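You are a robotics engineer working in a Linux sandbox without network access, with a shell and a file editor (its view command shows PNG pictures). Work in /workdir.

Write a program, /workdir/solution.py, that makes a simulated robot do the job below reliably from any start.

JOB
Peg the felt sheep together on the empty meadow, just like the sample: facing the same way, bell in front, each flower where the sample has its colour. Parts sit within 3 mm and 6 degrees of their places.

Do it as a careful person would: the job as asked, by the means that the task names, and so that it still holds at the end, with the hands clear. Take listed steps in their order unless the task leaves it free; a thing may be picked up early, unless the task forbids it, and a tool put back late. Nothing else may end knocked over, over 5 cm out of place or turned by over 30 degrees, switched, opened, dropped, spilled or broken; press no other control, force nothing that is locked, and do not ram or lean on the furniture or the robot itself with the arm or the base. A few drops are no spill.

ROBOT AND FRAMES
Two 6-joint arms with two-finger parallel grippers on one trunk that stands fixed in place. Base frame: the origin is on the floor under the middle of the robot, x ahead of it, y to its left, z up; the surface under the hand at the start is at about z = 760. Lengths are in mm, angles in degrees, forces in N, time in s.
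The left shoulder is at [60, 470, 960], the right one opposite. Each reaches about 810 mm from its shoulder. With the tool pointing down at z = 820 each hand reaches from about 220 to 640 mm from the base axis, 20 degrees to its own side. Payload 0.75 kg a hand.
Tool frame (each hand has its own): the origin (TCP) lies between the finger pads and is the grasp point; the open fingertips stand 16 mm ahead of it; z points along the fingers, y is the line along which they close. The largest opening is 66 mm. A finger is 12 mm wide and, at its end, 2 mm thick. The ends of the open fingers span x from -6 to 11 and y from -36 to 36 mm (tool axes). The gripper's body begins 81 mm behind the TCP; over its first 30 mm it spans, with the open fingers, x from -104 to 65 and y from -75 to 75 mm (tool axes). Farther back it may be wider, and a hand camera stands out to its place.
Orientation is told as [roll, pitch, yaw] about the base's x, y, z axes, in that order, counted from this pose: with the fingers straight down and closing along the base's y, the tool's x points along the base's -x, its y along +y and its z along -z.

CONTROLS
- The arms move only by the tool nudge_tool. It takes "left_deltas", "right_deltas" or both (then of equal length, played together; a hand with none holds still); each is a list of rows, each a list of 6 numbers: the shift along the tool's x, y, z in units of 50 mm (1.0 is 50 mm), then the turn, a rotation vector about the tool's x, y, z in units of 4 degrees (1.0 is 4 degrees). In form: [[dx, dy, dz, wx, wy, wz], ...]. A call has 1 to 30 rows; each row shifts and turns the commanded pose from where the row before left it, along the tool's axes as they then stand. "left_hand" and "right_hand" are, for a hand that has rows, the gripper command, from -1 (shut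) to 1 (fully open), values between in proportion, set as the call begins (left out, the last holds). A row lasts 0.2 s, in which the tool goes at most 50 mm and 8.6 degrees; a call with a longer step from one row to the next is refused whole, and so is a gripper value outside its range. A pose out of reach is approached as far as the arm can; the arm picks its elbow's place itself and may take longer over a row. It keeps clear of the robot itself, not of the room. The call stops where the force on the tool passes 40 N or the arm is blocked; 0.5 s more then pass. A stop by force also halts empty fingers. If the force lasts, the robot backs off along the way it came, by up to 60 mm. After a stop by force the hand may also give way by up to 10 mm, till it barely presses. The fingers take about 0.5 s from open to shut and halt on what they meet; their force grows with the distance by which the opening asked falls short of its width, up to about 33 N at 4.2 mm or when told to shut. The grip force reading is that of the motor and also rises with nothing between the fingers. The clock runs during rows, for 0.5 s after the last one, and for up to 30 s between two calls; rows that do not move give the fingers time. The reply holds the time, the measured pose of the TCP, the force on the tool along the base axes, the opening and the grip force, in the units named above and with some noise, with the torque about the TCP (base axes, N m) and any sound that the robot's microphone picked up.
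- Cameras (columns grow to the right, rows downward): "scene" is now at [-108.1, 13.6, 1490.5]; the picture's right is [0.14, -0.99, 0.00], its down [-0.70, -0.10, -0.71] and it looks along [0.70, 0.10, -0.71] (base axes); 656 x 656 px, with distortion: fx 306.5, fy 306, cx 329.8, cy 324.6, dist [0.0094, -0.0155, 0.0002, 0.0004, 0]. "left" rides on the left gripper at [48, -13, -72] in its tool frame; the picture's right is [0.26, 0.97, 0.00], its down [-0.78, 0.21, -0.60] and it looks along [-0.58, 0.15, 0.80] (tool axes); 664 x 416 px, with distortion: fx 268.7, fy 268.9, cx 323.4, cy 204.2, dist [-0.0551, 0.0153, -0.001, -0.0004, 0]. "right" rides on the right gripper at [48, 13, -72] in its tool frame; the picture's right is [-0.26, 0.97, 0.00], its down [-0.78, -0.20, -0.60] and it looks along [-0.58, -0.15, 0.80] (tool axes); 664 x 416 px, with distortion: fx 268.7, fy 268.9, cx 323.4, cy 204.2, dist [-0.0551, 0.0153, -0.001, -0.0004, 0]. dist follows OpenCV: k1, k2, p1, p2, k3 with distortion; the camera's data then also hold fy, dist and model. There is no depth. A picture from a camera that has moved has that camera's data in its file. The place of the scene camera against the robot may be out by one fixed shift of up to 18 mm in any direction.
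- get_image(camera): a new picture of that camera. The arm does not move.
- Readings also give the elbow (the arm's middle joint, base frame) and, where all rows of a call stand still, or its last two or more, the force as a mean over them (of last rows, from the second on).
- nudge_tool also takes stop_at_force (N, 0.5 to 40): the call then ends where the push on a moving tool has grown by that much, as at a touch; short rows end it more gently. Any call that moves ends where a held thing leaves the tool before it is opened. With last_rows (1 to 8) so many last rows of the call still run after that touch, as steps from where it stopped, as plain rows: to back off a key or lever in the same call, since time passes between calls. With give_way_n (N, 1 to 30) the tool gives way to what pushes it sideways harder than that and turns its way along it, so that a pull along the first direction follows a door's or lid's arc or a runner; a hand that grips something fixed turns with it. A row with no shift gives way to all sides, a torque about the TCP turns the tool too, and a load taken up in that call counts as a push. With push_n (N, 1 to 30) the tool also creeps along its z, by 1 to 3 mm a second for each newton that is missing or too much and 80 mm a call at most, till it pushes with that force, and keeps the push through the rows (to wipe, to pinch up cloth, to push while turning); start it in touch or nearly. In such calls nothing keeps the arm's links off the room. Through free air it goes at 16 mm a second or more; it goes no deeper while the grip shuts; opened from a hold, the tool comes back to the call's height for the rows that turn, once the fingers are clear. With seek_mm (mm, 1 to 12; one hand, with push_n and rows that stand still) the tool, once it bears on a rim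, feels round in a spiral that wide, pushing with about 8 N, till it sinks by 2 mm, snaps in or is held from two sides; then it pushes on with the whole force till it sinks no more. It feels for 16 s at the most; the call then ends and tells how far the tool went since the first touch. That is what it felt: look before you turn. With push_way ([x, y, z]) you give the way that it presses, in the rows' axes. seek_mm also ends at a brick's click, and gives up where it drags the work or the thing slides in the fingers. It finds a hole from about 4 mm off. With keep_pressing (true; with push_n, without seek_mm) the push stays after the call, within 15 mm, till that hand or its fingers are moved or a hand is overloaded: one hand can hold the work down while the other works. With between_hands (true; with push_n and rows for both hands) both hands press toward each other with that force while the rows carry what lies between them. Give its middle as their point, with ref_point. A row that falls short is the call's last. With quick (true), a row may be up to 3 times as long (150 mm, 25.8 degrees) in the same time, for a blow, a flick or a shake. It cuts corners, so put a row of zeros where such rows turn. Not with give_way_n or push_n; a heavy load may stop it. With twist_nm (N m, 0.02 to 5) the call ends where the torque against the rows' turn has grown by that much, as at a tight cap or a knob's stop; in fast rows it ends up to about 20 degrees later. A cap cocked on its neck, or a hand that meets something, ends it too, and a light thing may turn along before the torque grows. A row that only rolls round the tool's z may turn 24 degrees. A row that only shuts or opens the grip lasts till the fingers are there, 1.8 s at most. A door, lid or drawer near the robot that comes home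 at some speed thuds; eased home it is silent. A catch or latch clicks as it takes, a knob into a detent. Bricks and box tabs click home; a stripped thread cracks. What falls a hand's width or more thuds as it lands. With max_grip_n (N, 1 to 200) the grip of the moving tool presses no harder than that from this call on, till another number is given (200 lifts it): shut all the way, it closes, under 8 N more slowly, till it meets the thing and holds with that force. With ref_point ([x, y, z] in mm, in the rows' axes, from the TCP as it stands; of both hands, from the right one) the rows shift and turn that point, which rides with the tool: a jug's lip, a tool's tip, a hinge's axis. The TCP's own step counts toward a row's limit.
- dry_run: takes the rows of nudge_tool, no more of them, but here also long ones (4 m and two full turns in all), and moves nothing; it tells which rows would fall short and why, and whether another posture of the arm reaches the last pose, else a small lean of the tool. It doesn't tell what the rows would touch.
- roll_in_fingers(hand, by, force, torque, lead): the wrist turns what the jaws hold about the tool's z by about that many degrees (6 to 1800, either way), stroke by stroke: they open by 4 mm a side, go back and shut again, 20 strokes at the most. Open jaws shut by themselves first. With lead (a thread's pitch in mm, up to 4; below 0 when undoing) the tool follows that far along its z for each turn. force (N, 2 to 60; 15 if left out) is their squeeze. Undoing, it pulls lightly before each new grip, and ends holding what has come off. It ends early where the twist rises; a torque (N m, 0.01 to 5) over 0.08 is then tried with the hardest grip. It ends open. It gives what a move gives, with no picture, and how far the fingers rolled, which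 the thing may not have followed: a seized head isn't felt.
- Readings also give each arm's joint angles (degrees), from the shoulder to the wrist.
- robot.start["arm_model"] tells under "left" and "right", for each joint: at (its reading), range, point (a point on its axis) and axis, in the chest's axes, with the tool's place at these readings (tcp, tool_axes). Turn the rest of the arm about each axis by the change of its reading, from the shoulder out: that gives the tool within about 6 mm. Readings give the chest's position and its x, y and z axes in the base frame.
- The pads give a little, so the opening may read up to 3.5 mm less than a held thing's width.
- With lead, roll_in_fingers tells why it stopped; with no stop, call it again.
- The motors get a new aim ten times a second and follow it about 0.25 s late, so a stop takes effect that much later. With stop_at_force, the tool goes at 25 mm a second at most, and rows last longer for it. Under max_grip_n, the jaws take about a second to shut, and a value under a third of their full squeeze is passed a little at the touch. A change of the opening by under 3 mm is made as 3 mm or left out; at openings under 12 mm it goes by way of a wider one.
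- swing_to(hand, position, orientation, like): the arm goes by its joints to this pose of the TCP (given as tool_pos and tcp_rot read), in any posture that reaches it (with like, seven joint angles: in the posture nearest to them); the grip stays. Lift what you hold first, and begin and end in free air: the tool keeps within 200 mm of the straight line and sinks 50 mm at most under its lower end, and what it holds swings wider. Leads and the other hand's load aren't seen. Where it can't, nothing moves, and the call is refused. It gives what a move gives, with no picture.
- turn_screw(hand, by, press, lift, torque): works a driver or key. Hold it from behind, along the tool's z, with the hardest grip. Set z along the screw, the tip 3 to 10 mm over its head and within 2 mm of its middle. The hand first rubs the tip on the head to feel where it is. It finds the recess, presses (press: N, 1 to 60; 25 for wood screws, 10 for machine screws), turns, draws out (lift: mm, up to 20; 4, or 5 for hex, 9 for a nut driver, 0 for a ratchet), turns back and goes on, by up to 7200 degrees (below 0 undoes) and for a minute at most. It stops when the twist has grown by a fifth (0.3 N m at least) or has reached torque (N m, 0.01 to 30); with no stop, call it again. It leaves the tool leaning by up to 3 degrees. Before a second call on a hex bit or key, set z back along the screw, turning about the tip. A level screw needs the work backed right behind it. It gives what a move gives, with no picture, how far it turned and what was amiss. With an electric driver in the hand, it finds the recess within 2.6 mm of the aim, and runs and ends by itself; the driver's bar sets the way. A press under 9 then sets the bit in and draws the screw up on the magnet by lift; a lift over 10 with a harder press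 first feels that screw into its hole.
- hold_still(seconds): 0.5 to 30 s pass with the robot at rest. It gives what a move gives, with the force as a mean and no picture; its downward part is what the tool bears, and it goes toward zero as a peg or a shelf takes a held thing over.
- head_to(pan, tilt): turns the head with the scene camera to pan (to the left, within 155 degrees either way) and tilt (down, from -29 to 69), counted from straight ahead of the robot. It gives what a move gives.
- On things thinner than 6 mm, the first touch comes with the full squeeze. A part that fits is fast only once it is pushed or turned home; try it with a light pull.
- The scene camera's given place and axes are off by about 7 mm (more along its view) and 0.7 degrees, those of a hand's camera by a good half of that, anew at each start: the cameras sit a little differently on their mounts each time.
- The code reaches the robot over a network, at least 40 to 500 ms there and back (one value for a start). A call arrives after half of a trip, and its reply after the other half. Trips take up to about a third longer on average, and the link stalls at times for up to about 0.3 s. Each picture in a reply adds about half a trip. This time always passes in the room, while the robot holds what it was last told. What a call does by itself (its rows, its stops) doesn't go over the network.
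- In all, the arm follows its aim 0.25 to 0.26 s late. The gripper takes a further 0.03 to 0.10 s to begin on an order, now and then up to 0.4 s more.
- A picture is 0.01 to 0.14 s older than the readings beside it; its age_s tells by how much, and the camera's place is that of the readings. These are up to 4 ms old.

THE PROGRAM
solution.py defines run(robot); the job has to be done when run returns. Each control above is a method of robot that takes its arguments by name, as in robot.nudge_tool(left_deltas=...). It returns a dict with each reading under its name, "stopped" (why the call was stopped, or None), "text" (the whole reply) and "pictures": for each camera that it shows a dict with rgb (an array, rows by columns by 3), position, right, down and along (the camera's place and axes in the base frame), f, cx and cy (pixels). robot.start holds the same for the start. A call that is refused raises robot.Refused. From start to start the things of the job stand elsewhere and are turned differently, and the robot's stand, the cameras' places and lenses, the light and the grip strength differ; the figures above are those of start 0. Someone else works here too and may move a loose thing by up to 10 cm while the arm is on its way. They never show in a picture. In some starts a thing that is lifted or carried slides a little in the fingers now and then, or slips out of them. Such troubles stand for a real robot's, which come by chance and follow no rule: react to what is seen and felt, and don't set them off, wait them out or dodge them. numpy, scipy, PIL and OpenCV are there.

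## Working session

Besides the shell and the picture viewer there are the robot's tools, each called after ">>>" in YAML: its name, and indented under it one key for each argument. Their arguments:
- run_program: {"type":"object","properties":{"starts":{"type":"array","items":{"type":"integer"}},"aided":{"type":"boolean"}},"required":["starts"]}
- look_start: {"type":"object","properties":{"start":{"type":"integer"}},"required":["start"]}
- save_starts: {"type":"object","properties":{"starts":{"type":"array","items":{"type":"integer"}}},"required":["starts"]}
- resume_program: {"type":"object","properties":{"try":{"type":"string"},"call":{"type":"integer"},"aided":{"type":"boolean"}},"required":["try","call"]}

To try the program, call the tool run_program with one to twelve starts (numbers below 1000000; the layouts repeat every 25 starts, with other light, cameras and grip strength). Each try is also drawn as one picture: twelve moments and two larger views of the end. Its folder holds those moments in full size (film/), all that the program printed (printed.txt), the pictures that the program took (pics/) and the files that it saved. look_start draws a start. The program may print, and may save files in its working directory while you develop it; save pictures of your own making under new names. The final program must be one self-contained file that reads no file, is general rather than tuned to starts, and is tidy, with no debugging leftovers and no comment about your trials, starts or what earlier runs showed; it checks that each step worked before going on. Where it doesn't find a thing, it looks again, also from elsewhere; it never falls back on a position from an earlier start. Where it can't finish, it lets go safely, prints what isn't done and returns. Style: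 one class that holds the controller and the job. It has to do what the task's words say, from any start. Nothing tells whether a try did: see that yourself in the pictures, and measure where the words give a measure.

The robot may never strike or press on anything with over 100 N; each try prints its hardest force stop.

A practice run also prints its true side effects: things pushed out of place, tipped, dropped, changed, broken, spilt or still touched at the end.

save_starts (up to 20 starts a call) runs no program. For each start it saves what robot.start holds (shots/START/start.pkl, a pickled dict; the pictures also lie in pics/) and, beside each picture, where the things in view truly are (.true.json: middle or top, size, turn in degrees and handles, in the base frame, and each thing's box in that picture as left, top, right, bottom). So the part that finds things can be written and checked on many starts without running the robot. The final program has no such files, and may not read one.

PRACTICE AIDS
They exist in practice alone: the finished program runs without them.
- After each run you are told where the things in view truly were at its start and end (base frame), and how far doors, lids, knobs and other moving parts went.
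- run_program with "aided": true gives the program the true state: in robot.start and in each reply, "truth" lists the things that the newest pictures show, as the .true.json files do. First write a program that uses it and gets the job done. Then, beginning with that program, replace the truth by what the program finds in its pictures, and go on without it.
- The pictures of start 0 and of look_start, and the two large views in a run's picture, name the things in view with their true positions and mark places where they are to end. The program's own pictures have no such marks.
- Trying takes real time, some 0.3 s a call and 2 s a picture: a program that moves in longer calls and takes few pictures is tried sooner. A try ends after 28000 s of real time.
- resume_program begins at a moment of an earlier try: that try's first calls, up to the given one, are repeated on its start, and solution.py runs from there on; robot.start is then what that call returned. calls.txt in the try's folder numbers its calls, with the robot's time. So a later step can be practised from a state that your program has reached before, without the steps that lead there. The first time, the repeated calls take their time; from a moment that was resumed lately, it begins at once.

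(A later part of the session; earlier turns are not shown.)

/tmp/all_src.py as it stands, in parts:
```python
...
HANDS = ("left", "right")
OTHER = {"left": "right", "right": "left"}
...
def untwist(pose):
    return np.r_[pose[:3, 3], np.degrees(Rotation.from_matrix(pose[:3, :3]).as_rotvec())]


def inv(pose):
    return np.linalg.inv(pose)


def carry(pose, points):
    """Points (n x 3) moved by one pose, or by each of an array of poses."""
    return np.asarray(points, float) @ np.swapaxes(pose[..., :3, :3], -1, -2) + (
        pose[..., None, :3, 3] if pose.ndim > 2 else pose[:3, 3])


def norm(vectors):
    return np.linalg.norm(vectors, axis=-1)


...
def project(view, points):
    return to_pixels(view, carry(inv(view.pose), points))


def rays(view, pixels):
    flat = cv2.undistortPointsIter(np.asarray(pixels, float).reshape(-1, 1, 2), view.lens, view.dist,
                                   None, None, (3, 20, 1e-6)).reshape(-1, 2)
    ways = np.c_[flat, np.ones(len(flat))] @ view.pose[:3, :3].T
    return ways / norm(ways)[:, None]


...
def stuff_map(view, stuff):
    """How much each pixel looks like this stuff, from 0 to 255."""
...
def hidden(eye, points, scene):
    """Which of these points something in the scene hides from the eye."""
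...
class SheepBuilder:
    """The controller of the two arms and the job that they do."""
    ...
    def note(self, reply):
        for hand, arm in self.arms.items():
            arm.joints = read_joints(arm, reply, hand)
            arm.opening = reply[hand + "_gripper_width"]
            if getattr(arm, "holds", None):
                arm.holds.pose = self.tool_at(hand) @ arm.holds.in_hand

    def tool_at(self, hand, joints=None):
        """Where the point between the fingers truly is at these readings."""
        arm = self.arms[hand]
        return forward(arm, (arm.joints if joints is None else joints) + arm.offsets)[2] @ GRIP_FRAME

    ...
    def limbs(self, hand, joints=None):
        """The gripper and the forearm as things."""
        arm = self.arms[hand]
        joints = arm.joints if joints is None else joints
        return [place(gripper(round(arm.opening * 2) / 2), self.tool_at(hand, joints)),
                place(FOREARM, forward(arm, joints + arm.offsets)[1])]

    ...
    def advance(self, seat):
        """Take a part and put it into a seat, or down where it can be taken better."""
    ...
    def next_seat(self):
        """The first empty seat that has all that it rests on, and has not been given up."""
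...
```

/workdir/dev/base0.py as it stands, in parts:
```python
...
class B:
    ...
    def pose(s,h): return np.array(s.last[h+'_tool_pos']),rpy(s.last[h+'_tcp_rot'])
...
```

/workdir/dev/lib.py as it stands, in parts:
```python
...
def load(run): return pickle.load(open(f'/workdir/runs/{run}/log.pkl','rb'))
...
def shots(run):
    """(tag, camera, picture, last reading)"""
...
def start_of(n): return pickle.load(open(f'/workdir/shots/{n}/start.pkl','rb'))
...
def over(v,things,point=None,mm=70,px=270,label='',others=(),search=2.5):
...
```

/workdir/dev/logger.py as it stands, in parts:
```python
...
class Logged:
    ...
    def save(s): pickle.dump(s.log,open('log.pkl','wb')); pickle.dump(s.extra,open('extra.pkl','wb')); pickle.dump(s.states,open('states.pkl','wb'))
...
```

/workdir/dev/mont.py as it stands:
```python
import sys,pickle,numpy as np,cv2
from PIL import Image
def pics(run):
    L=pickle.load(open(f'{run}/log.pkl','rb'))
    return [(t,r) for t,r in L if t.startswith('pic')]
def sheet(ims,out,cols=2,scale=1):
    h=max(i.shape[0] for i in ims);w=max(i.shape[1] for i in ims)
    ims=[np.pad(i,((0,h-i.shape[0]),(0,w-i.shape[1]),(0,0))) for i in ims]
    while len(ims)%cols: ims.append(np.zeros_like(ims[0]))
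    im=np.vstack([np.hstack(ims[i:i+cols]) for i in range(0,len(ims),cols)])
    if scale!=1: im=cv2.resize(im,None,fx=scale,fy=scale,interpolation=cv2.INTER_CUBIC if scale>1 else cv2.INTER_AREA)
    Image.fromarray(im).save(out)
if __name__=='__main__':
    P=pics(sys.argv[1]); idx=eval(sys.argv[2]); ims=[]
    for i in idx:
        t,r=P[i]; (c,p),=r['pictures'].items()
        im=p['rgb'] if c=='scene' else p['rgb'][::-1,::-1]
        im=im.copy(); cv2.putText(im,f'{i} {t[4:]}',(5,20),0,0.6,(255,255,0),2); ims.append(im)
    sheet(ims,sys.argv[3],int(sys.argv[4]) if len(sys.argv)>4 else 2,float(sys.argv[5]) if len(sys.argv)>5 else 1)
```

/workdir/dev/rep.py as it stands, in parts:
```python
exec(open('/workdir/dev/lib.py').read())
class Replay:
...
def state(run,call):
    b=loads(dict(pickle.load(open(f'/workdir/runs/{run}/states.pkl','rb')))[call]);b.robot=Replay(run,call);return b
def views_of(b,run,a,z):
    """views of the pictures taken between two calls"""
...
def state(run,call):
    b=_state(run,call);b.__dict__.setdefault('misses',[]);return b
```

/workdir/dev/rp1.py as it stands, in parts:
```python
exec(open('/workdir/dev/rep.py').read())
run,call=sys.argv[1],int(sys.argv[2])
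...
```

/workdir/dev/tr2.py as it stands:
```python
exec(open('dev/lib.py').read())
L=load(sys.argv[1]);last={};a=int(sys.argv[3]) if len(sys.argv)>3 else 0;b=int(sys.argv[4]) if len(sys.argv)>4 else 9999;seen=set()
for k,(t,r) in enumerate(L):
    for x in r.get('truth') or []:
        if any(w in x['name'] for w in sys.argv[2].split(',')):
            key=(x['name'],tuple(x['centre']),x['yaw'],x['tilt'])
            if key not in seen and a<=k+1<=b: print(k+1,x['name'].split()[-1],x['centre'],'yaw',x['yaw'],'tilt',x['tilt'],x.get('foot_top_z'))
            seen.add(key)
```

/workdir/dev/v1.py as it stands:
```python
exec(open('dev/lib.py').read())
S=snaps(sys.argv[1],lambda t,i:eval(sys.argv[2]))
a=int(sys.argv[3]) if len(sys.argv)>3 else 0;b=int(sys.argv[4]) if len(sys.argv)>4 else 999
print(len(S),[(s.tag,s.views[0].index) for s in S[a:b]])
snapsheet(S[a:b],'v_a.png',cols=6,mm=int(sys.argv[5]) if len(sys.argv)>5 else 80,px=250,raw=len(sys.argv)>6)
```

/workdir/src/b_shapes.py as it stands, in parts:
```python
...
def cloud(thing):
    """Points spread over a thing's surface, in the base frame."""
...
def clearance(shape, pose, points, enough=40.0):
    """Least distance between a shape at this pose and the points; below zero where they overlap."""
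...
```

```bash
cd /workdir && python3 - <<'E'
exec(open('dev/lib.py').read())
for run in ('026_start18','026_start23'):
    L=load(run)
    for k,(t,r) in enumerate(L):
        if 'out of reach' in r.get('text','') or r.get('stopped'):
            print(run,k+1,t,r['text'][:1500]);print()
E
sed -n 225,260p runs/026_start18/notes.txt | cut -c1-200; sed -n 126,140p runs/026_start23/notes.txt | cut -c1-200
```

```text
026_start18 555 nudge_tool t: 1269.3
left_tool_pos: [516.0, 48.0, 887.1]
left_tcp_rot: [1.8, -19.8, -59.5]
left_force: [-2.5, 2.0, -0.3]
left_torque: [-0.02, -0.01, 0.01]
left_gripper_width: 28.5
left_grip_force: 6.5
left_joint angles: [41.4, 46.6, 0.0, 52.6, 4.9, 61.5, -19.4]
left_elbow: [254.1, 299.1, 1123.1]
left hand out of reach, approached as far as the arm can: row 7 (row 7: the arm would meet the other arm; short by 3.0 mm and 0.0 degrees)
right_tool_pos: [394.4, 46.1, 923.2]
right_tcp_rot: [-36.8, -38.3, 38.0]
right_force: [-1.3, -2.9, -1.0]
right_torque: [0.08, -0.01, 0.03]
right_gripper_width: 65.9
right_grip_force: 0.0
right_joint angles: [71.6, 55.4, 0.0, 40.8, -51.4, 81.4, 53.9]
right_elbow: [149.1, -203.8, 1080.9]
left joints allow a turn about the tool's z of: [10.0, -190.0]
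chest position: [-0.1, 0.0, 959.9]
chest axes: [[1.0, 0.0, 0.0], [0.0, 1.0, 0.0], [0.0, 0.0, 1.0]]
head pan, tilt: [0.1, 44.9]

026_start18 558 nudge_tool t: 1285.7
left_tool_pos: [516.0, 47.4, 904.9]
left_tcp_rot: [1.5, -19.4, -59.2]
left_force: [0.3, -0.3, 0.4]
left_torque: [0.0, 0.0, 0.04]
left_gripper_width: 28.5
left_grip_force: 7.1
left_joint angles: [41.4, 46.4, 0.0, 49.3, 4.8, 65.4, -18.9]
left_elbow: [254.1, 299.0, 1124.2]
right_tool_pos: [408.6, 24.3, 929.4]
right_tcp_rot: [-35.2, -35.1, 36.3]
right_force: [2.9, 6.6, -0.1]
right_torque: [-0.01, -0.02, -0.04]
right_gripper_width: 65.9
right_grip_force: 0.0
right_joint angles: [68.9, 51.6, 0.0, 45.5, -48.5, 80.4, 51.6]
right_elbow: [157.9, -216.1, 1099.9]
right hand out of reach, approached as far as the arm can: row 4 (row 4: the arm would meet the other arm; short by 13.0 mm and 2.0 degrees)
right joints allow a turn about the tool's z of: [120.0, -220.0]
chest position: [-0.1, 0.0, 959.9]
chest axes: [[1.0, 0.0, 0.0], [0.0, 1.0, 0.0], [0.0, 0.0, 1.0]]
head pan, tilt: [0.1, 44.9]

026_start23 290 nudge_tool t: 605.6
left_tool_pos: [324.9, -88.1, 826.8]
left_tcp_rot: [-27.7, -30.9, 43.0]
left_force: [-0.3, -0.7, 0.2]
left_torque: [0.04, 0.0, 0.01]
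left_gripper_width: 65.5
left_grip_force: 0.1
left_joint angles: [76.2, 57.0, 0.0, 51.5, -43.3, 65.5, 127.9]
left_elbow: [128.1, 194.0, 1073.9]
right_tool_pos: [425.9, 80.8, 819.9]
right_tcp_rot: [-4.5, -28.1, 61.9]
right_force: [-1.1, -2.3, 0.4]
right_torque: [0.01, 0.0, 0.0]
right_gripper_width: 21.6
right_grip_force: 0.1
right_joint angles: [57.0, 54.9, 0.0, 52.2, -3.1, 44.7, -2.2]
right_elbow: [212.0, -235.1, 1084.0]
right hand out of reach, approached as far as the arm can: row 1 (row 1: the arm would meet the other arm; short by 9.0 mm and 1.0 degrees)
right joints allow a turn about the tool's z of: [170.0, -170.0]
chest position: [0.2, 0.1, 960.1]
chest axes: [[1.0, 0.0, 0.0], [0.0, 1.0, 0.0], [0.0, 0.0, 1.0]]
head pan, tilt: [-0.1, 45.0]

  spot r 0.92 m 1.00 n 109 [ 0.8  0.8  1.5 -0.2  0.3 -0.4]
  spot r 0.94 m 1.00 n 136 [-0.3  0.   0.5  0.1  0.3 -0. ]
   edge [0.8 1.1 1.4] dz -5.0 F [-2.3, -1.7, -0.2]
[t1160 c511]   grip 28.5 6.8 F [-2.0, -1.3, 0.5] q [ 35.  56.  55.   5.  60. -25.]
  hold [ 0.1  0.1 -0.5 -0.2  0.4  0.2] 28.5
  onward 5.3 (array([390., -15., 760.,   0.,   0., -45.]), False)
   edge [ 0.2 -0.7  3.2] dz -4.0 F [-1.2, -3.6, -0.1]
  again collar r 0.91 upset False tilt 0 [ 0.3 -0.9  0.1 -0.3 -0.4 -0.7] true [([393.0, -13.0, 764.0], -46.0, 0)]
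[t1191 c524] SEAT collar 10 try 2
[t1191 c524]  pick collar left lean 20/20 w 30.0 cost 2.2  [390. -16. 760.]
  spot r 0.92 m 0.99 n 131 [-0.6 -1.9  2.1 -0.  -0.   1. ]
  spot r 0.94 m 1.00 n 155 [ 0.  -0.2  0.9  0.3  0.1  0.3]
   edge [0.3 0.3 1.5] dz -5.0 F [0.4, -1.0, 1.0]
[t1221 c535]   grip 28.5 6.8 F [-0.5, 1.4, 0.8] q [ 63.  55.  59. -24.  56.  74.]
  hold [ 0.1  0.1 -0.1 -1.1 -1.  -0.6] 28.5
  onward 1.9 False
[t1245 c544]   meas w 0.83 m 0.92 n 200 seat [2.2 2.1 3.7 2.4 0.7 0.7] hand [ 0.4 -0.1 -0.6  0.1  1.8 -0.7] rel [ 1.3 -3.2  7.5 -0.3 -1.1 -0.3]
[t1261 c550]   meas w 0.84 m 0.93 n 229 seat [-0.1 -0.1 -0.3 -0.3 -0.6 -0.5] hand [-0.   0.  -0.   0.5  0.2  0. ] rel [-0.7 -1.1  6.3 -1.2  0.2 -0.1] apart 72
   edge [-0.3  0.  -2.1] dz 0.0 F [-0.1, -0.3, 0.3]
   PRESS collar [1. 5.] [-1.1  0.6 -6.7] F [-1.0, 0.6, -0.3] sag [-0.1 -1.  -1.   0.2  0.3  0.1]
[t1267 c554]   meas w 0.80 m 0.93 n 183 seat [-0.6  0.3  0.1  0.4 -0.3  0.1] hand [-0.1  0.   0.3 -0.5 -0.3  0.2] rel [-0.1 -0.1 -7.  -1.6  0.2 -0.1]
TROUBLE the left arm was stopped: out of reach @ advance put_down insert sink press drive
the left arm was stopped: out of reach; looking again
[t1269 c555] LETGO {'left': (28.5, True), 'right': (65.9, False)}
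  hold [-0.1  0.1  0.3  0.4 -0.4  0.3] 28.5
  detours 254 best 4.8 in 14s
TROUBLE the right arm was stopped: out of reach @ review let_go put_away put_down lay travel park follow drive
TROUBLE the left arm cannot reach @ <module> review let_go put_away lay travel
   edge [ 0.  -0.8  2.7] dz -4.0 F [-0.1, 0.0, 1.5]
Traceback (most recent call last):
  File "solution.py", line 2171, in run
    try: _run(R)
         ~~~~^^^
  File "solution.py", line 2055, in run
    SheepBuilder(robot).work()
    ~~~~~~~~~~~~~~~~~~~~~~~~^^
[t591 c283] SEAT leg 6 try 1
[t591 c283]  pick leg right lean 30/30 w 11.0 cost 0.9  [433.  79. 764.]
  spot r 0.72 m 0.98 n 62 [-2.7 -0.9  1.3 -1.  -0.2 -1.1]
  spot r 0.81 m 1.00 n 78 [-0.3 -0.6  0.1 -0.1  0.1 -0.2]
TROUBLE the right arm was stopped: out of reach @ advance pick close_in edge follow drive
the right arm was stopped: out of reach; looking again
[t606 c290] LETGO {'left': (65.5, False), 'right': (21.6, False)}
[t678 c316] STOCK ######......... [('tuft', np.float64(0.43))] missing []
[t678 c316] SEAT leg 6 try 2
[t678 c316]  pick leg right lean 30/30 w 11.0 cost 0.9  [430.  78. 765.]
  spot r 0.37 m 0.76 n 22 [ 0.7 -0.5 -0.1 -0.1  0.1 -0. ]
  spot r 0.39 m 0.70 n 29 [-0.5  0.4 -0.2 -0.3  0.1  0.1]
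   edge [-0.7  0.1 -0.4] dz -3.0 F [-1.4, -2.5, -0.5]
[t709 c325]   grip 9.9 18.7 F [1.2, 0.3, 0.2] q [ 54.  56.  52.  11.  46. 151.]
  hold [ 1.7 -0.3  0.2 -1.5 -8.1 -0.7] 9.9
```

```bash
cd /workdir && cat > dev/aa.py <<'E'
exec(open('/workdir/dev/lib.py').read())
b=SheepBuilder(Record(start=start_of(5)))
rows=[]
for f in sorted(glob.glob('runs/02[0-9]*/log.pkl')):
    run=f.split('/')[1];L=load(run);last=None
    for k,(t,r) in enumerate(L):
        if t=='nudge_tool' and 'left_tool_pos' in r:
            hit='other arm' in r['text']
            if norm(np.subtract(r['left_tool_pos'],r['right_tool_pos']))>330 and not hit: continue
            key=np.round(np.r_[r['left_tool_pos'],r['right_tool_pos']]/6)
            if last is not None and (key==last).all() and not hit: continue
            last=key
            b.note(r)
            A,B=b.limbs('left'),b.limbs('right')
            d=[[clearance(x.shape,x.pose,cloud(y),150) for y in B] for x in A]
            if hit or np.min(d)<60: rows.append((np.min(d),run,k+1,hit,np.round(d).ravel(),[r['left_joint angles'],r['right_joint angles'],r['left_gripper_width'],r['right_gripper_width']]))
rows.sort(key=lambda r:r[0])
for r in rows[:40]: print(round(r[0],1),*r[1:5])
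print([ (round(r[0],1),r[1],r[2],r[4]) for r in rows if r[3]],len(rows))
pickle.dump(rows,open('/tmp/aa.pkl','wb'))
E
time python3 dev/aa.py; sed -n 85,106p src/b_shapes.py
```

```text
-7.5 026_start23 291 False [22. -7. 95. 25.]
-7.5 026_start23 290 True [22. -7. 95. 26.]
-7.2 026_start23 289 False [23. -7. 95. 26.]
-3.8 026_start23 292 False [27. -4. 97. 30.]
-2.8 026_start23 287 False [22. -3. 95. 31.]
-0.8 023_start6 581 False [ -1.  71.  76. 150.]
-0.1 026_start15 637 False [ -0.  68. 113. 150.]
2.9 026_start5 69 False [  3.  45.  81. 139.]
5.4 026_start23 293 False [35.  5. 96. 43.]
5.6 023_start6 414 False [  6.  89.  82. 150.]
6.4 026_start11 64 False [  6.  94.  28. 111.]
6.5 026_start5 66 False [  7.  48.  83. 141.]
6.6 026_start5 240 False [  7.  58.  71. 146.]
6.9 026_start5 54 False [ 7. 63. 92. 85.]
7.2 023_start18 260 False [  7.  95.  94. 150.]
7.4 026_start5 74 False [  7.  51.  84. 144.]
7.5 023_start18 241 False [  7. 106.  89. 150.]
7.6 023_start18 240 False [  8. 106.  89. 150.]
7.7 026_start5 56 False [ 8. 59. 94. 84.]
7.8 026_start11 550 False [ 8. 88. 52. 97.]
8.2 026_start11 551 False [ 8. 89. 52. 97.]
8.2 023_start6 170 False [  8.  81. 136. 150.]
8.6 023_start6 473 False [  9.  54.  85. 111.]
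8.7 023_start6 717 False [  9. 104.  87. 150.]
9.0 023_start20 317 False [  9.  41.  74. 111.]
9.2 023_start18 170 False [  9. 100.  88. 150.]
9.3 023_start20 283 False [ 9. 42. 93. 94.]
9.4 026_start11 74 False [ 9. 44. 60. 68.]
9.5 026_start15 654 False [ 10.  62. 122. 150.]
9.8 023_start6 713 False [ 10. 104.  87. 150.]
9.9 026_start11 77 False [10. 48. 62. 66.]
9.9 023_start18 171 False [ 10. 101.  88. 150.]
10.0 026_start18 349 False [ 10. 119. 118. 150.]
10.1 026_start6 577 False [ 10.  76.  89. 150.]
10.5 023_start6 256 False [ 11.  89.  82. 150.]
10.6 026_start6 581 False [ 11.  78.  90. 150.]
10.8 026_start15 655 False [ 11.  71. 119. 150.]
10.9 023_start18 236 False [ 11. 103.  89. 150.]
10.9 026_start15 647 False [ 11.  60. 123. 150.]
11.0 026_start20 389 False [11. 51. 92. 94.]
[(np.float64(-7.5), '026_start23', 290, array([22., -7., 95., 26.])), (np.float64(20.8), '026_start18', 555, array([ 28., 127.,  21.,  91.])), (np.float64(21.1), '026_start18', 558, array([ 31., 104.,  21.,  89.]))] 3241
    return (poses[..., 2, :3] @ np.concatenate([piece.points for piece in shape]).T).min(-1) + poses[..., 2, 3]


@functools.lru_cache(None)
def gripper(opening):
    """The gripper about the point between its fingers; the first four pieces are the fingers."""
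    tip = [(x, y, FINGERTIP) for x in (-5, 5) for y in (0, 1.7)]
    middle = [(-16.3, 3, -16), (13.8, 3, -16), (-14, 15.5, -16), (11.4, 15.3, -16)]
    root = [(x, y, z) for x, z in ((-33, -52), (-27, -82), (33, -45), (27, -82)) for y in (5, 29)]
    fingers = [piece((np.array(points) + [0, opening / 2, 0]) * [1, side, 1], stuff, like="finger")
               for side in (1, -1) for points, stuff in ((tip + middle, "finger"), (middle + root, None))]
    return fingers + GRIPPER_BODY


FINGERTIP = 16.0
GRIPPER_BODY = [piece(points, None, like="finger") for points in (
    squared((-81, 33, 76), (-112, 40, 76), x=-3),
    squared((-112, 30, 28), (-220, 34, 34), x=-3),
    squared((-62, 14, 24), (-98, 20, 24), x=48),
    squared((-106, 12, 24), (-125, 38, 24), (-162, 38, 24), x=-70) + np.repeat([[-25, 0, 0], [0, 0, 0]], [4, 8], 0))]
FOREARM = [piece(turned((-330, 42), (30, 42)), None, like="finger")]
UP, DOWN = (0, 0, 1), (0, 0, -1)
real	0m19.698s
user	0m19.383s
sys	0m0.085s
```

```bash
cd /workdir && cat > dev/aa2.py <<'E'
exec(open('/workdir/dev/lib.py').read())
b=SheepBuilder(Record(start=start_of(5)))
rows=pickle.load(open('/tmp/aa.pkl','rb'))
Ls={}
def info(run,k):
    L=Ls.setdefault(run,None) or load(run);Ls[run]=L
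    b.note(L[k-1][1]);out=[]
    for h in HANDS:
        g=b.limbs(h)[0];f=b.limbs(OTHER[h])[1]
        P=cloud(g);Q=carry(inv(f.pose),P);d=np.hypot(norm(Q[:,:2]),np.maximum(Q[:,2],0));i=d.argmin()
        out.append((h,round(d[i]),'fore z',round(Q[i,2]),'az',round(np.degrees(np.arctan2(Q[i,1],Q[i,0]))),'grip pt',carry(inv(g.pose),P[i]).round()))
    return min(out,key=lambda o:o[1])
R=sorted(rows,key=lambda r:min(r[4][1],r[4][2]))
seen=set()
for r in R[:400]:
    key=(r[1],r[2]//25,r[3])
    if key in seen: continue
    seen.add(key);print(r[1],r[2],r[3],r[4],info(r[1],r[2]))
    if len(seen)>25: break
E
python3 dev/aa2.py; ls runs/026_start18/film | head -20
```

```text
026_start23 291 False [22. -7. 95. 25.] ('left', 30, 'fore z', -68, 'az', 49, 'grip pt', array([-108.,  -24., -139.]))
026_start23 290 True [22. -7. 95. 26.] ('left', 30, 'fore z', -68, 'az', 48, 'grip pt', array([-108.,  -24., -139.]))
026_start6 393 False [17. 13. 80. 72.] ('left', 57, 'fore z', -14, 'az', 75, 'grip pt', array([-107.,  -24., -108.]))
026_start5 138 False [ 23.  19. 143. 148.] ('left', 73, 'fore z', 44, 'az', 122, 'grip pt', array([-6., 33., 14.]))
026_start23 411 False [ 22.  19. 102.  97.] ('left', 62, 'fore z', -9, 'az', 73, 'grip pt', array([-107.,   24., -106.]))
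026_start11 63 False [ 18. 108.  20. 120.] ('right', 76, 'fore z', 46, 'az', -101, 'grip pt', array([-107.,   24., -106.]))
026_start23 432 False [ 27.  21. 113. 107.] ('left', 66, 'fore z', -25, 'az', 80, 'grip pt', array([-107.,   11., -106.]))
026_start18 555 True [ 28. 127.  21.  91.] ('right', 63, 'fore z', -105, 'az', -56, 'grip pt', array([-108.,   21., -125.]))
026_start23 121 False [ 31.  23. 102. 103.] ('left', 69, 'fore z', 5, 'az', 81, 'grip pt', array([-107.,    5., -106.]))
026_start18 552 False [ 29. 125.  24.  92.] ('right', 66, 'fore z', -105, 'az', -53, 'grip pt', array([-108.,   22., -127.]))
026_start5 536 False [ 58.  24. 128.  79.] ('left', 68, 'fore z', -92, 'az', 52, 'grip pt', array([-38., -76., -90.]))
023_start20 314 False [22. 25. 98. 96.] ('left', 70, 'fore z', 64, 'az', 97, 'grip pt', array([-107.,  -24., -108.]))
023_start20 280 False [ 28.  25. 102. 102.] ('left', 76, 'fore z', 53, 'az', 76, 'grip pt', array([-107.,   -8., -106.]))
026_start23 125 False [ 32.  26. 101.  99.] ('left', 72, 'fore z', 15, 'az', 75, 'grip pt', array([-107.,   13., -106.]))
026_start9 446 False [ 30.  26. 116. 116.] ('left', 71, 'fore z', -16, 'az', 76, 'grip pt', array([-107.,  -24., -108.]))
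026_start2 437 False [ 21.  27. 104. 103.] ('left', 77, 'fore z', 47, 'az', 106, 'grip pt', array([-107.,  -24., -108.]))
026_start19 373 False [32. 27. 92. 79.] ('left', 73, 'fore z', -6, 'az', 68, 'grip pt', array([-107.,  -24., -108.]))
026_start5 573 False [ 38.  27. 150.  77.] ('left', 73, 'fore z', -114, 'az', 58, 'grip pt', array([-40., -76., -98.]))
023_start6 612 False [ 22.  29. 124. 127.] ('left', 73, 'fore z', -9, 'az', 94, 'grip pt', array([-107.,  -24., -108.]))
026_start11 293 False [ 25. 108.  29. 121.] ('right', 71, 'fore z', 1, 'az', -82, 'grip pt', array([-107.,   24., -106.]))
023_start6 793 False [ 31. 117.  29. 122.] ('right', 71, 'fore z', -38, 'az', -84, 'grip pt', array([-107.,   24., -106.]))
026_start9 450 False [ 30.  29. 111. 114.] ('left', 73, 'fore z', -5, 'az', 72, 'grip pt', array([-107.,  -13., -106.]))
026_start23 456 False [ 33.  29. 103.  99.] ('left', 73, 'fore z', -34, 'az', 59, 'grip pt', array([-107.,   24., -106.]))
026_start18 548 False [ 32. 121.  30.  93.] ('right', 72, 'fore z', -115, 'az', -56, 'grip pt', array([-108.,   22., -144.]))
026_start15 264 False [ 36.  30. 129. 130.] ('left', 85, 'fore z', 43, 'az', 93, 'grip pt', array([-107.,   11., -106.]))
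026_start5 328 False [ 25.  31. 124. 126.] ('left', 84, 'fore z', 49, 'az', 105, 'grip pt', array([-25.,  37., -34.]))
00_0s.png
01_33s.png
02_77s.png
03_148s.png
04_229s.png
05_320s.png
06_446s.png
07_624s.png
08_860s.png
09_1010s.png
10_1184s.png
11_1366s.png
```

```bash
cd /workdir && python3 dev/tr2.py 026_start21 collar 0 500 | tail; echo; python3 dev/tr2.py 026_start23 collar 0 500 | tail; echo; python3 dev/tr2.py 026_start6 leg 0 140 | tail -30; sed -n 43,60p runs/026_start6/notes.txt | cut -c1-200; python3 dev/v1.py 026_start6 "t=='spot leg' and i<80" 0 9 120
```

```text
1 collar [459.0, -148.0, 764.0] yaw -73.0 tilt 0 [760.0, 769.0]
426 collar [402.0, -191.0, 764.0] yaw -64.0 tilt 0 [760.0, 769.0]

1 collar [442.0, -185.0, 764.0] yaw -132.0 tilt 0 [760.0, 769.0]
480 collar [507.0, -200.0, 764.0] yaw -127.0 tilt 0 [760.0, 769.0]

1 leg [460.0, 104.0, 792.0] yaw -135.0 tilt 0 [764.0, 820.0]
1 leg [489.0, 76.0, 792.0] yaw -135.0 tilt 0 [764.0, 820.0]
1 leg [433.0, 77.0, 792.0] yaw -135.0 tilt 0 [764.0, 820.0]
1 leg [462.0, 49.0, 792.0] yaw -135.0 tilt 0 [764.0, 820.0]
88 leg [489.0, 75.0, 792.0] yaw -135.0 tilt 0 [764.0, 820.0]
88 leg [434.0, 76.0, 792.0] yaw -135.0 tilt 0 [764.0, 820.0]
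89 leg [460.0, 102.0, 792.0] yaw -135.0 tilt 0 [764.0, 820.0]
89 leg [488.0, 74.0, 792.0] yaw -135.0 tilt 0 [764.0, 820.0]
89 leg [435.0, 78.0, 808.0] yaw -135.0 tilt 1 [780.0, 836.0]
89 leg [461.0, 47.0, 792.0] yaw -135.0 tilt 0 [764.0, 820.0]
90 leg [435.0, 79.0, 823.0] yaw -135.0 tilt 1 [795.0, 851.0]
91 leg [435.0, 79.0, 822.0] yaw -135.0 tilt 1 [794.0, 850.0]
92 leg [499.0, 65.0, 884.0] yaw 147.0 tilt 71 [868.0, 901.0]
93 leg [574.0, 12.0, 882.0] yaw -54.0 tilt 58 [861.0, 904.0]
94 leg [611.0, -31.0, 826.0] yaw -111.0 tilt 4 [798.0, 854.0]
95 leg [612.0, -29.0, 812.0] yaw -111.0 tilt 5 [784.0, 840.0]
96 leg [612.0, -29.0, 813.0] yaw -111.0 tilt 5 [784.0, 841.0]
97 leg [613.0, -29.0, 813.0] yaw -111.0 tilt 5 [785.0, 842.0]
100 leg [611.0, -35.0, 814.0] yaw -112.0 tilt 1 [786.0, 843.0]
102 leg [611.0, -34.0, 815.0] yaw -112.0 tilt 1 [787.0, 843.0]
105 leg [611.0, -32.0, 811.0] yaw -112.0 tilt 1 [782.0, 839.0]
106 leg [609.0, -34.0, 798.0] yaw -112.0 tilt 0 [770.0, 826.0]
109 leg [609.0, -32.0, 795.0] yaw -113.0 tilt 1 [767.0, 823.0]
112 leg [609.0, -32.0, 794.0] yaw -113.0 tilt 0 [766.0, 822.0]
[t308 c117] SEAT leg 2 try 1
[t308 c117]  pick leg left lean 10/9 w 11.0 cost 2.2  [461. 101. 765.]
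  spot r 0.32 m 0.66 n 43 [-1.3 -1.3  0.2  0.3  1.4  0.1]
TROUBLE the leg part is not seen from near by @ _run_module_as_main _run_code <module> advance pick
the leg part is not seen from near by; looking again
[t323 c122] LETGO {'left': (20.8, False), 'right': (65.4, False)}
[t399 c148]  INSPECT ear 0.5 False [415. 131. 763.]
  again ear r 0.52 upset False tilt 32 [-0.  -1.   0.2  1.3  0.8  0.9] true [([429.0, 138.0, 764.0], -77.0, 31), ([631.0, 117.0, 764.0], -127.0, 31)]
[t419 c153] STOCK ##............. [('leg', np.float64(0.49)), ('tuft', np.float64(0.48)), ('tuft', np.float64(0.47))] missing []
[t419 c153] SEAT leg 2 try 2
[t419 c153]  pick leg right lean 40/40 w 11.0 cost 2.5  [461.  44. 766.]
  spot r 0.43 m 0.87 n 29 [ 0.2  1.   0.3 -0.7 -0.3  0. ]
  spot r 0.49 m 0.88 n 34 [-0.3 -1.1  0.8 -0.2  0.1  0.1]
   edge [-0.5 -0.1 -1.9] dz -3.0 F [-0.2, 0.0, 0.2]
[t449 c164]   grip 9.9 18.9 F [0.3, 0.9, -0.1] q [  62.   53.   61.  -44.   43. -111.]
  hold [-0.3  0.2  0.   1.   1.3  0.8] 9.9
  onward 1.4 False
[t471 c173]   meas w 0.78 m 0.74 n 64 seat [-0.   1.   2.5 -1.   0.4 -2.1] hand [ 0.9  0.1  2.2  0.1 -0.3  1.5] rel [  0.2  -0.8   2.5   0.4   2.5 151.2]
5 [('spot leg', 30), ('spot leg', 31), ('spot leg', 44), ('spot leg', 55), ('spot leg', 56)]
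```

```bash
cd /workdir && python3 - <<'E'
exec(open('dev/lib.py').read())
S=shots('026_start6')
ims=[S[k][2]['rgb'][::-1,::-1] for k in (44,45)]
Image.fromarray(np.hstack(ims)).save('v_b.png')
E
```

```text
(no output)
```

View /workdir/v_b.png

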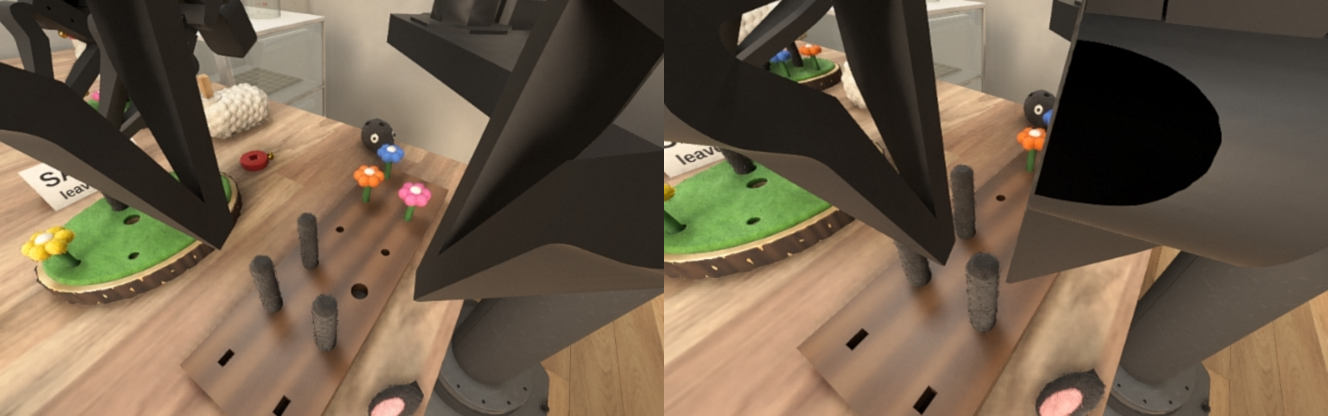

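```bash
cd /workdir && sed -n 1,214p src/c_vision.py
```

```text
# ---------------------------------------------------------------- pictures

def given_camera(picture):
    pose = shift(*picture["position"])
    pose[:3, :3] = Rotation.from_matrix(np.c_[picture["right"], picture["down"], picture["along"]]).as_matrix()
    return pose


def make_view(picture, pose):
    """A picture with its camera's pose, colour-balanced on the table's wood."""
    rgb = cv2.GaussianBlur(picture["rgb"].astype(np.float32), (0, 0), 0.6)
    sample = rgb[::4, ::4].reshape(-1, 3)
    red, green, blue = sample.T + 1
    wood = (red > 70) & (red > 1.05 * green) & (red < 1.45 * green) & (green > 1.05 * blue) & (green < 1.5 * blue)
    if wood.sum() > 200:
        bright = sample[wood][green[wood] >= np.percentile(green[wood], 40)]
        rgb *= WOOD_COLOUR / np.median(bright, 0)
    lens = np.array([[picture["f"], 0, picture["cx"]], [0, picture.get("fy", picture["f"]), picture["cy"]], [0, 0, 1]])
    return Record(rgb=rgb, pose=pose, lens=lens, dist=np.array(picture.get("dist", np.zeros(5)), float),
                  size=np.array(rgb.shape[1::-1]), maps={}, fingers=[])


def to_pixels(view, local):
    """Pixels of points given in the camera's axes; far outside for what the lens cannot see."""
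    x, y = np.moveaxis(local[..., :2] / np.maximum(local[..., 2:], 1.0), -1, 0)
    k1, k2, p1, p2, k3 = view.dist
    r2 = np.minimum(x * x + y * y, 2.5)
    gain = 1 + r2 * (k1 + r2 * (k2 + r2 * k3))
    bent = np.stack([x * gain + 2 * p1 * x * y + p2 * (r2 + 2 * x * x),
                     y * gain + 2 * p2 * x * y + p1 * (r2 + 2 * y * y)], -1)
    return bent * view.lens[[0, 1], [0, 1]] + view.lens[:2, 2]


def project(view, points):
    return to_pixels(view, carry(inv(view.pose), points))


def rays(view, pixels):
    flat = cv2.undistortPointsIter(np.asarray(pixels, float).reshape(-1, 1, 2), view.lens, view.dist,
                                   None, None, (3, 20, 1e-6)).reshape(-1, 2)
    ways = np.c_[flat, np.ones(len(flat))] @ view.pose[:3, :3].T
    return ways / norm(ways)[:, None]


def on_level(view, pixels, height):
    """Where the rays through these pixels meet a level plane."""
    ways, eye = rays(view, pixels), view.pose[:3, 3]
    return eye + ways * ((height - eye[2]) / np.minimum(ways[:, 2], -1e-3))[:, None]


def in_picture(view, pixels, margin=0.0):
    return np.all((pixels >= margin) & (pixels <= view.size - 1 - margin), -1)


def sample(image, pixels):
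    pixels = pixels.astype(np.float32)
    return cv2.remap(image, pixels[..., 0], pixels[..., 1], cv2.INTER_LINEAR, borderMode=cv2.BORDER_REPLICATE)


def ramp(value, zero, one):
    return np.clip((value - zero) / (one - zero), 0, 1)


def stuff_map(view, stuff):
    """How much each pixel looks like this stuff, from 0 to 255."""
    if stuff not in view.maps:
        red, green, blue = cv2.split(view.rgb)
        total = red + green + blue + 20
        colours = Record(light=(total - 20) / 3, warm=(red - blue) / total, rosy=(red - green) / total,
                         lime=(green - blue) / total)
        view.maps[stuff] = np.round(255 * LOOKS[stuff](colours)).astype(np.uint8)
    return view.maps[stuff]


def likeness(view, stuff, pixels):
    """How much these pixels look like this stuff, from 0 to 1."""
    return sample(stuff_map(view, stuff), pixels) / np.float32(255)


def dark(light, zero, one):
    return ramp(np.log(light + 5), np.log(zero + 5), np.log(one + 5))


def darker_than_around(light, size):
    around = cv2.morphologyEx(light, cv2.MORPH_CLOSE, np.ones((size, size), np.uint8))
    return (light + 4) / (around + 4)


WOOD_COLOUR = np.array([200.0, 160.0, 130.0], np.float32)
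LOOKS = {
    "finger": lambda c: dark(c.light, 150, 45),
    "black": lambda c: dark(c.light, 170, 35) * ramp(np.hypot(c.rosy - 0.04, c.lime - 0.03), 0.16, 0.05),
    "wool": lambda c: ramp(c.light, 50, 130) * ramp(np.abs(c.warm - 0.02), 0.15, 0.04) * ramp(np.abs(c.rosy - 0.02), 0.11, 0.05),
    "white": lambda c: dark(c.light, 50, 150) * ramp(np.hypot(c.rosy - 0.03, c.lime - 0.03), 0.13, 0.04),
    "grass": lambda c: ramp(c.rosy, 0.0, -0.1) * ramp(c.lime, 0.05, 0.12) * ramp(c.light, 30, 60),
    "not grass": lambda c: 1 - LOOKS["grass"](c),
    "red": lambda c: ramp(c.rosy, 0.16, 0.3) * ramp(np.abs(c.lime), 0.13, 0.08),
    "gold": lambda c: ramp(c.lime, 0.1, 0.19) * ramp(c.rosy, -0.02, 0.03),
    "peg": lambda c: ramp(c.lime, 0.05, 0.105) * ramp(c.rosy, 0.02, 0.06) * ramp(c.light, 20, 40),
    "skin": lambda c: ramp(c.rosy - 1.5 * c.lime, 0.02, 0.09) * ramp(c.light, 60, 110) * ramp(c.rosy, 0.26, 0.2) * ramp(c.warm, 0.0, 0.04),
    "pit": lambda c: ramp(darker_than_around(c.light, 25), 0.85, 0.35),
    "stem": lambda c: dark(c.light, 130, 35) * ramp(c.rosy, 0.03, -0.04) * ramp(c.lime, 0.0, 0.06),
    "yellow": lambda c: ramp(c.lime, 0.14, 0.26) * ramp(c.rosy, 0.19, 0.13) * ramp(c.rosy, -0.06, -0.02),
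    "orange": lambda c: ramp(c.lime, 0.09, 0.14) * ramp(c.rosy, 0.16, 0.23),
    "pink": lambda c: ramp(c.lime, 0.01, -0.05) * ramp(c.rosy, 0.1, 0.17),
    "blue": lambda c: ramp(c.warm, -0.04, -0.17) * ramp(c.light, 30, 55),
}


# ---------------------------------------------------------------- fitting shapes to pictures

LEVEL_DOUBT, USUAL_DOUBT, FALLEN_DOUBT = (5, 5, 0.01, 0.01, 0.01, 8), (5, 5, 1.5, 2, 2, 12), (5, 5, 4, 12, 12, 12)


def hit_depths(eye, ways, pose, piece):
    """How far each ray goes before it enters a convex piece; infinite where it misses."""
    eye, ways = carry(inv(pose), eye), ways @ pose[:3, :3]
    depths = np.full(len(ways), np.inf)
    ahead = ways @ (piece.centre - eye)
    near = np.flatnonzero(np.sum((piece.centre - eye) ** 2) - ahead ** 2 < piece.radius ** 2)
    if len(near):
        slope = ways[near] @ piece.planes[:, :3].T
        cross = -(piece.planes[:, :3] @ eye + piece.planes[:, 3]) / np.where(np.abs(slope) < 1e-9, 1e-9, slope)
        enter = np.where(slope < 0, cross, 0.0).max(1)
        leave = np.where(slope >= 0, cross, np.inf).min(1)
        depths[near] = np.where(enter < leave, enter, np.inf)
    return depths


def hidden(eye, points, scene):
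    """Which of these points something in the scene hides from the eye."""
    depth = norm(points - eye)
    ways = (points - eye) / depth[:, None]
    result = np.zeros(len(points), bool)
    for thing in scene:
        for piece in thing.shape:
            if piece.solid:
                result |= hit_depths(eye, ways, thing.pose, piece) < depth - 1.5
    return result


def outline(view, thing, scene, spacing=2.5):
    """Points on the outlines of a thing's pieces which nothing in the scene hides."""
    eye = view.pose[:3, 3]
    found = []
    for index, piece in enumerate(thing.shape):
        points = carry(thing.pose, piece.points)
        local = carry(inv(view.pose), points)
        if piece.stuff is None or local[:, 2].min() < 15:
            continue
        if piece.facing is not None and angle_between(thing.pose[:3, :3] @ piece.facing, eye - points[0]) > 76:
            continue
        pixels = to_pixels(view, local)
        ring = cv2.convexHull(pixels.astype(np.float32), returnPoints=False)[:, 0]
        side = np.roll(pixels[ring], -1, 0) - pixels[ring]
        ends = np.cumsum(norm(side))
        count = int(np.clip(ends[-1] / spacing, 10, 120))
        at = (np.arange(count) + 0.5) * ends[-1] / count
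        k = np.searchsorted(ends, at)
        share = ((ends[k] - at) / norm(side)[k])[:, None]
        normals = side[k, ::-1] * [1, -1] / norm(side)[k, None]
        width = np.ptp(pixels[ring] @ normals.T, axis=0)
        found.append(np.c_[points[ring[k]] * share + points[np.roll(ring, -1)[k]] * (1 - share),
                           normals, width, np.full(count, index)])
    found = np.concatenate(found + [np.zeros((0, 7))])
    pixels = project(view, found[:, :3])
    keep = in_picture(view, pixels, 4) & (found[:, 2] > thing.floor)
    found, pixels = found[keep], pixels[keep]
    points, normals, owner = found[:, :3], found[:, 3:5], found[:, 6].astype(int)
    stuff = np.array([piece.stuff or "" for piece in thing.shape])[owner]
    keep = np.ones(len(points), bool)
    if len(points):
        ways = rays(view, np.r_[pixels - normals, pixels + 2 * normals])
        depth = np.tile(norm(points - eye), 2)
        behind, beyond = np.full(len(points), np.inf), np.full(len(points), "", object)
        for other in scene:
            for index, piece in enumerate(other.shape):
                if piece.solid:
                    hits = hit_depths(eye, ways, other.pose, piece)
                    if other is thing:
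                        hits[np.tile(owner == index, 2)] = np.inf
                        hits[np.tile([p.facing is not None and p.on == index for p in thing.shape], 1)[
                            np.tile(owner, 2)]] = np.inf
                    keep &= ~np.any((hits < depth - 1.5).reshape(2, -1), 0)
                    closer = hits[len(points):] < behind
                    behind[closer], beyond[closer] = hits[len(points):][closer], piece.like
        keep &= beyond != stuff
    return Record(points=points[keep], pixels=pixels[keep], normals=normals[keep], width=found[keep, 5],
                  owner=owner[keep], stuff=stuff[keep])


def find_edges(view, line, search):
    """For each outline point: how far out the picture's edge lies, and how clear it is.

    Wool takes on the colour of what is round it, so any change of colour may be its edge."""
    steps = np.arange(-search - 4, search + 4.01, 0.5)
    spots = line.pixels[:, None] + steps[None, :, None] * line.normals[:, None]
    alike = np.zeros(spots.shape[:2])
    for stuff in set(line.stuff):
        alike[line.stuff == stuff] = likeness(view, stuff, spots[line.stuff == stuff])
    colours, at = sample(view.rgb, spots), np.arange(8, len(steps) - 8)
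    clear, contrast = (sum(values[:, at - k] - values[:, at + k] for k in range(1, 6)) / 5 for values in (alike, colours))
    woolly = line.stuff == "wool"
    clear[woolly] = np.maximum(clear[woolly], 0.3 * ramp(norm(contrast[woolly]), 15, 80))
    best = np.argmax(clear * (1 - 0.4 * (steps[at] / search) ** 2), 1)
    rows = np.arange(len(best))
    colours = colours[rows[:, None], at[best, None] + np.arange(-5, 6)]
    inner, outer = colours[:, :2].mean(1), colours[:, -2:].mean(1)
    inside = np.einsum("nkc,nc->nk", colours - outer[:, None], inner - outer) / (
        np.sum((inner - outer) ** 2, 1)[:, None] + 1)
    offset = steps[at[best]] + 0.5 * np.clip(inside, -0.1, 1.1).sum(1) - 2.75
    return offset, ramp(clear[rows, best], 0.08, 0.3) * ramp(norm(inner - outer), 8, 25)
```

```bash
cd /workdir && cat > dev/rp2.py <<'E'
exec(open('/workdir/dev/rep.py').read())
run,call=sys.argv[1],int(sys.argv[2])
b=state(run,call)
_r=recognise
def recognise(views,*a,**k):
    r=_r(views,*a,**k);print('rec',r.rating,getattr(r,'match',0),getattr(r,'count',0));V.append((views[0],r));return r
V=[]
try: b.advance(b.next_seat())
except Exception as e: print(repr(e))
ims=[]
for v,r in V:
    ims+=[np.clip(v.rgb,0,255).astype(np.uint8)[::-1,::-1],np.dstack([stuff_map(v,'black')]*3)[::-1,::-1]]
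sheet(ims,'v_a.png',2)
E
python3 dev/rp2.py 026_start6 117; grep -h "spot r" runs/02[0-6]*/notes.txt | awk '{print $3,$5,$7}' | sort -n | head -30
```

```text
rec 0.31978168603401 0.6628528834649423 43
rec 0.0 0.0 0
Trouble('the leg part is not seen from near by')
0.00 0.00 111
0.00 0.00 161
0.00 0.19 82
0.20 0.42 86
0.21 0.29 93
0.21 0.52 59
0.24 0.57 22
0.24 0.57 25
0.25 0.41 71
0.25 0.48 27
0.25 0.53 24
0.25 0.55 25
0.26 0.53 28
0.27 0.60 22
0.28 0.51 24
0.28 0.56 23
0.28 0.60 27
0.28 0.65 25
0.29 0.42 118
0.29 0.51 33
0.29 0.57 31
0.30 0.60 24
0.30 0.61 28
0.30 0.63 24
0.31 0.39 133
0.31 0.49 32
0.31 0.68 24
0.32 0.52 30
0.32 0.53 80
0.32 0.54 68
```

View /workdir/v_a.png

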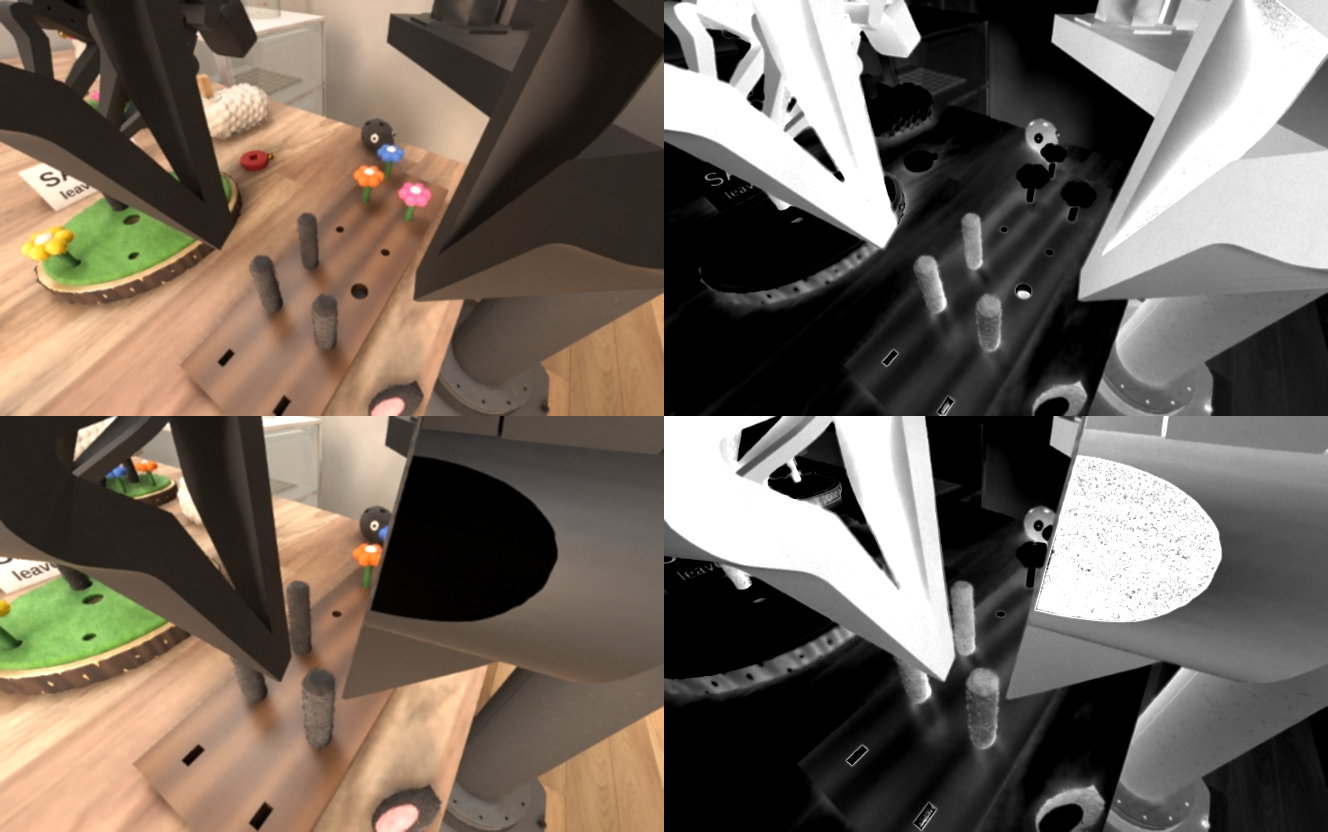

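```bash
cd /workdir && cat >> dev/rp2.py <<'E'
v,r=V[-1]
print(r.pose[:3,3], V[0][1].pose[:3,3], v.pose[:3,3], b.tool_at('left')[:3,3], b.arms['left'].opening)
P=carry(V[0][1].pose,[[0,0,z] for z in (20,35,50)])
for t in v.fingers+b.things:
    h=hidden(v.pose[:3,3],P,[t])
    if h.any(): print(getattr(t,'kind',len(t.shape)),t.pose[:3,3],h)
print(project(v,P))
sheet([over(V[0][0],[V[0][1]],mm=120,px=400),over(v,[V[0][1]],mm=120,px=400)],'v_a.png',2)
E
python3 dev/rp2.py 026_start6 117
```

```text
rec 0.31978168603401 0.6628528834649423 43
rec 0.0 0.0 0
Trouble('the leg part is not seen from near by')
[459.93  99.53 765.62] [459.93  99.53 765.62] [469.87 150.85 897.19] [463.63 100.87 839.04] 20.8
4 [463.63 100.87 839.04] [ True  True  True]
leg [459.93  99.53 765.62] [ True  True  True]
[[342.93 103.75]
 [343.43 121.56]
 [344.02 143.37]]
```

View /workdir/v_a.png

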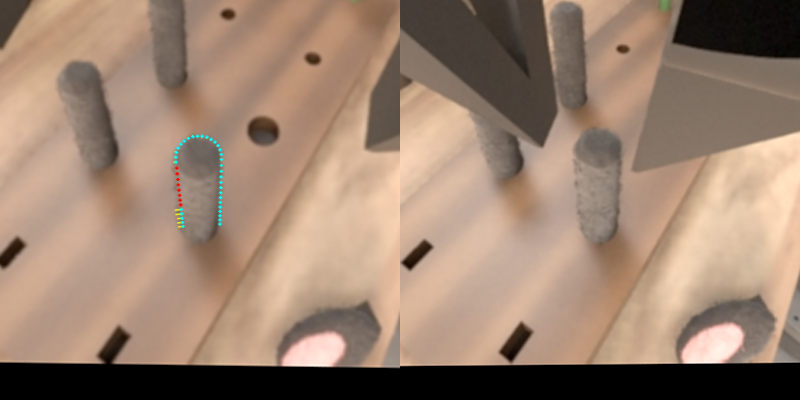

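```bash
cd /workdir && cat > dev/rp3.py <<'E'
exec(open('/workdir/dev/rep.py').read())
ims=[]
for run,call,a,z in (('026_start6',117,117,123),('026_start2',36,36,47),('026_start9',491,491,503)):
    b=state(run,call)
    print({h:untwist(a_.mount).round(1) for h,a_ in b.arms.items()})
    for v in views_of(b,run,a,z)[:2]:
        grid=np.stack(np.meshgrid(np.arange(0,v.size[0],2),np.arange(0,v.size[1],2)),-1);w=rays(v,grid);eye=v.pose[:3,3]
        m=hidden(eye,eye+900*w,v.fingers[:1]).reshape(grid.shape[:2]).astype(np.uint8)
        im=(255*(np.clip(v.rgb,0,255)/255)**.7).astype(np.uint8).copy()
        for c in cv2.findContours(m,cv2.RETR_LIST,cv2.CHAIN_APPROX_NONE)[0]: cv2.polylines(im,[c*2],True,(0,255,0))
        ims.append(im[::-1,::-1])
sheet(ims,'v_a.png',2)
E
python3 dev/rp3.py
```

```text
{'left': array([ 37. , -18.9, -64.8, -31.7, -24. ,  72. ]), 'right': array([ 46.1,  15.8, -77.9, -25.4, -33.3, 101. ])}
{'left': array([ 53. , -11.1, -76.4, -31.2, -23.6,  72.5]), 'right': array([ 45.2,  14.9, -74.6, -25.5, -33. , 101.1])}
{'left': array([ 45.2, -12.1, -71.2, -30.8, -23.4,  72.3]), 'right': array([ 48.4,  17.4, -80.4, -25.7, -32.8, 100.9])}
```

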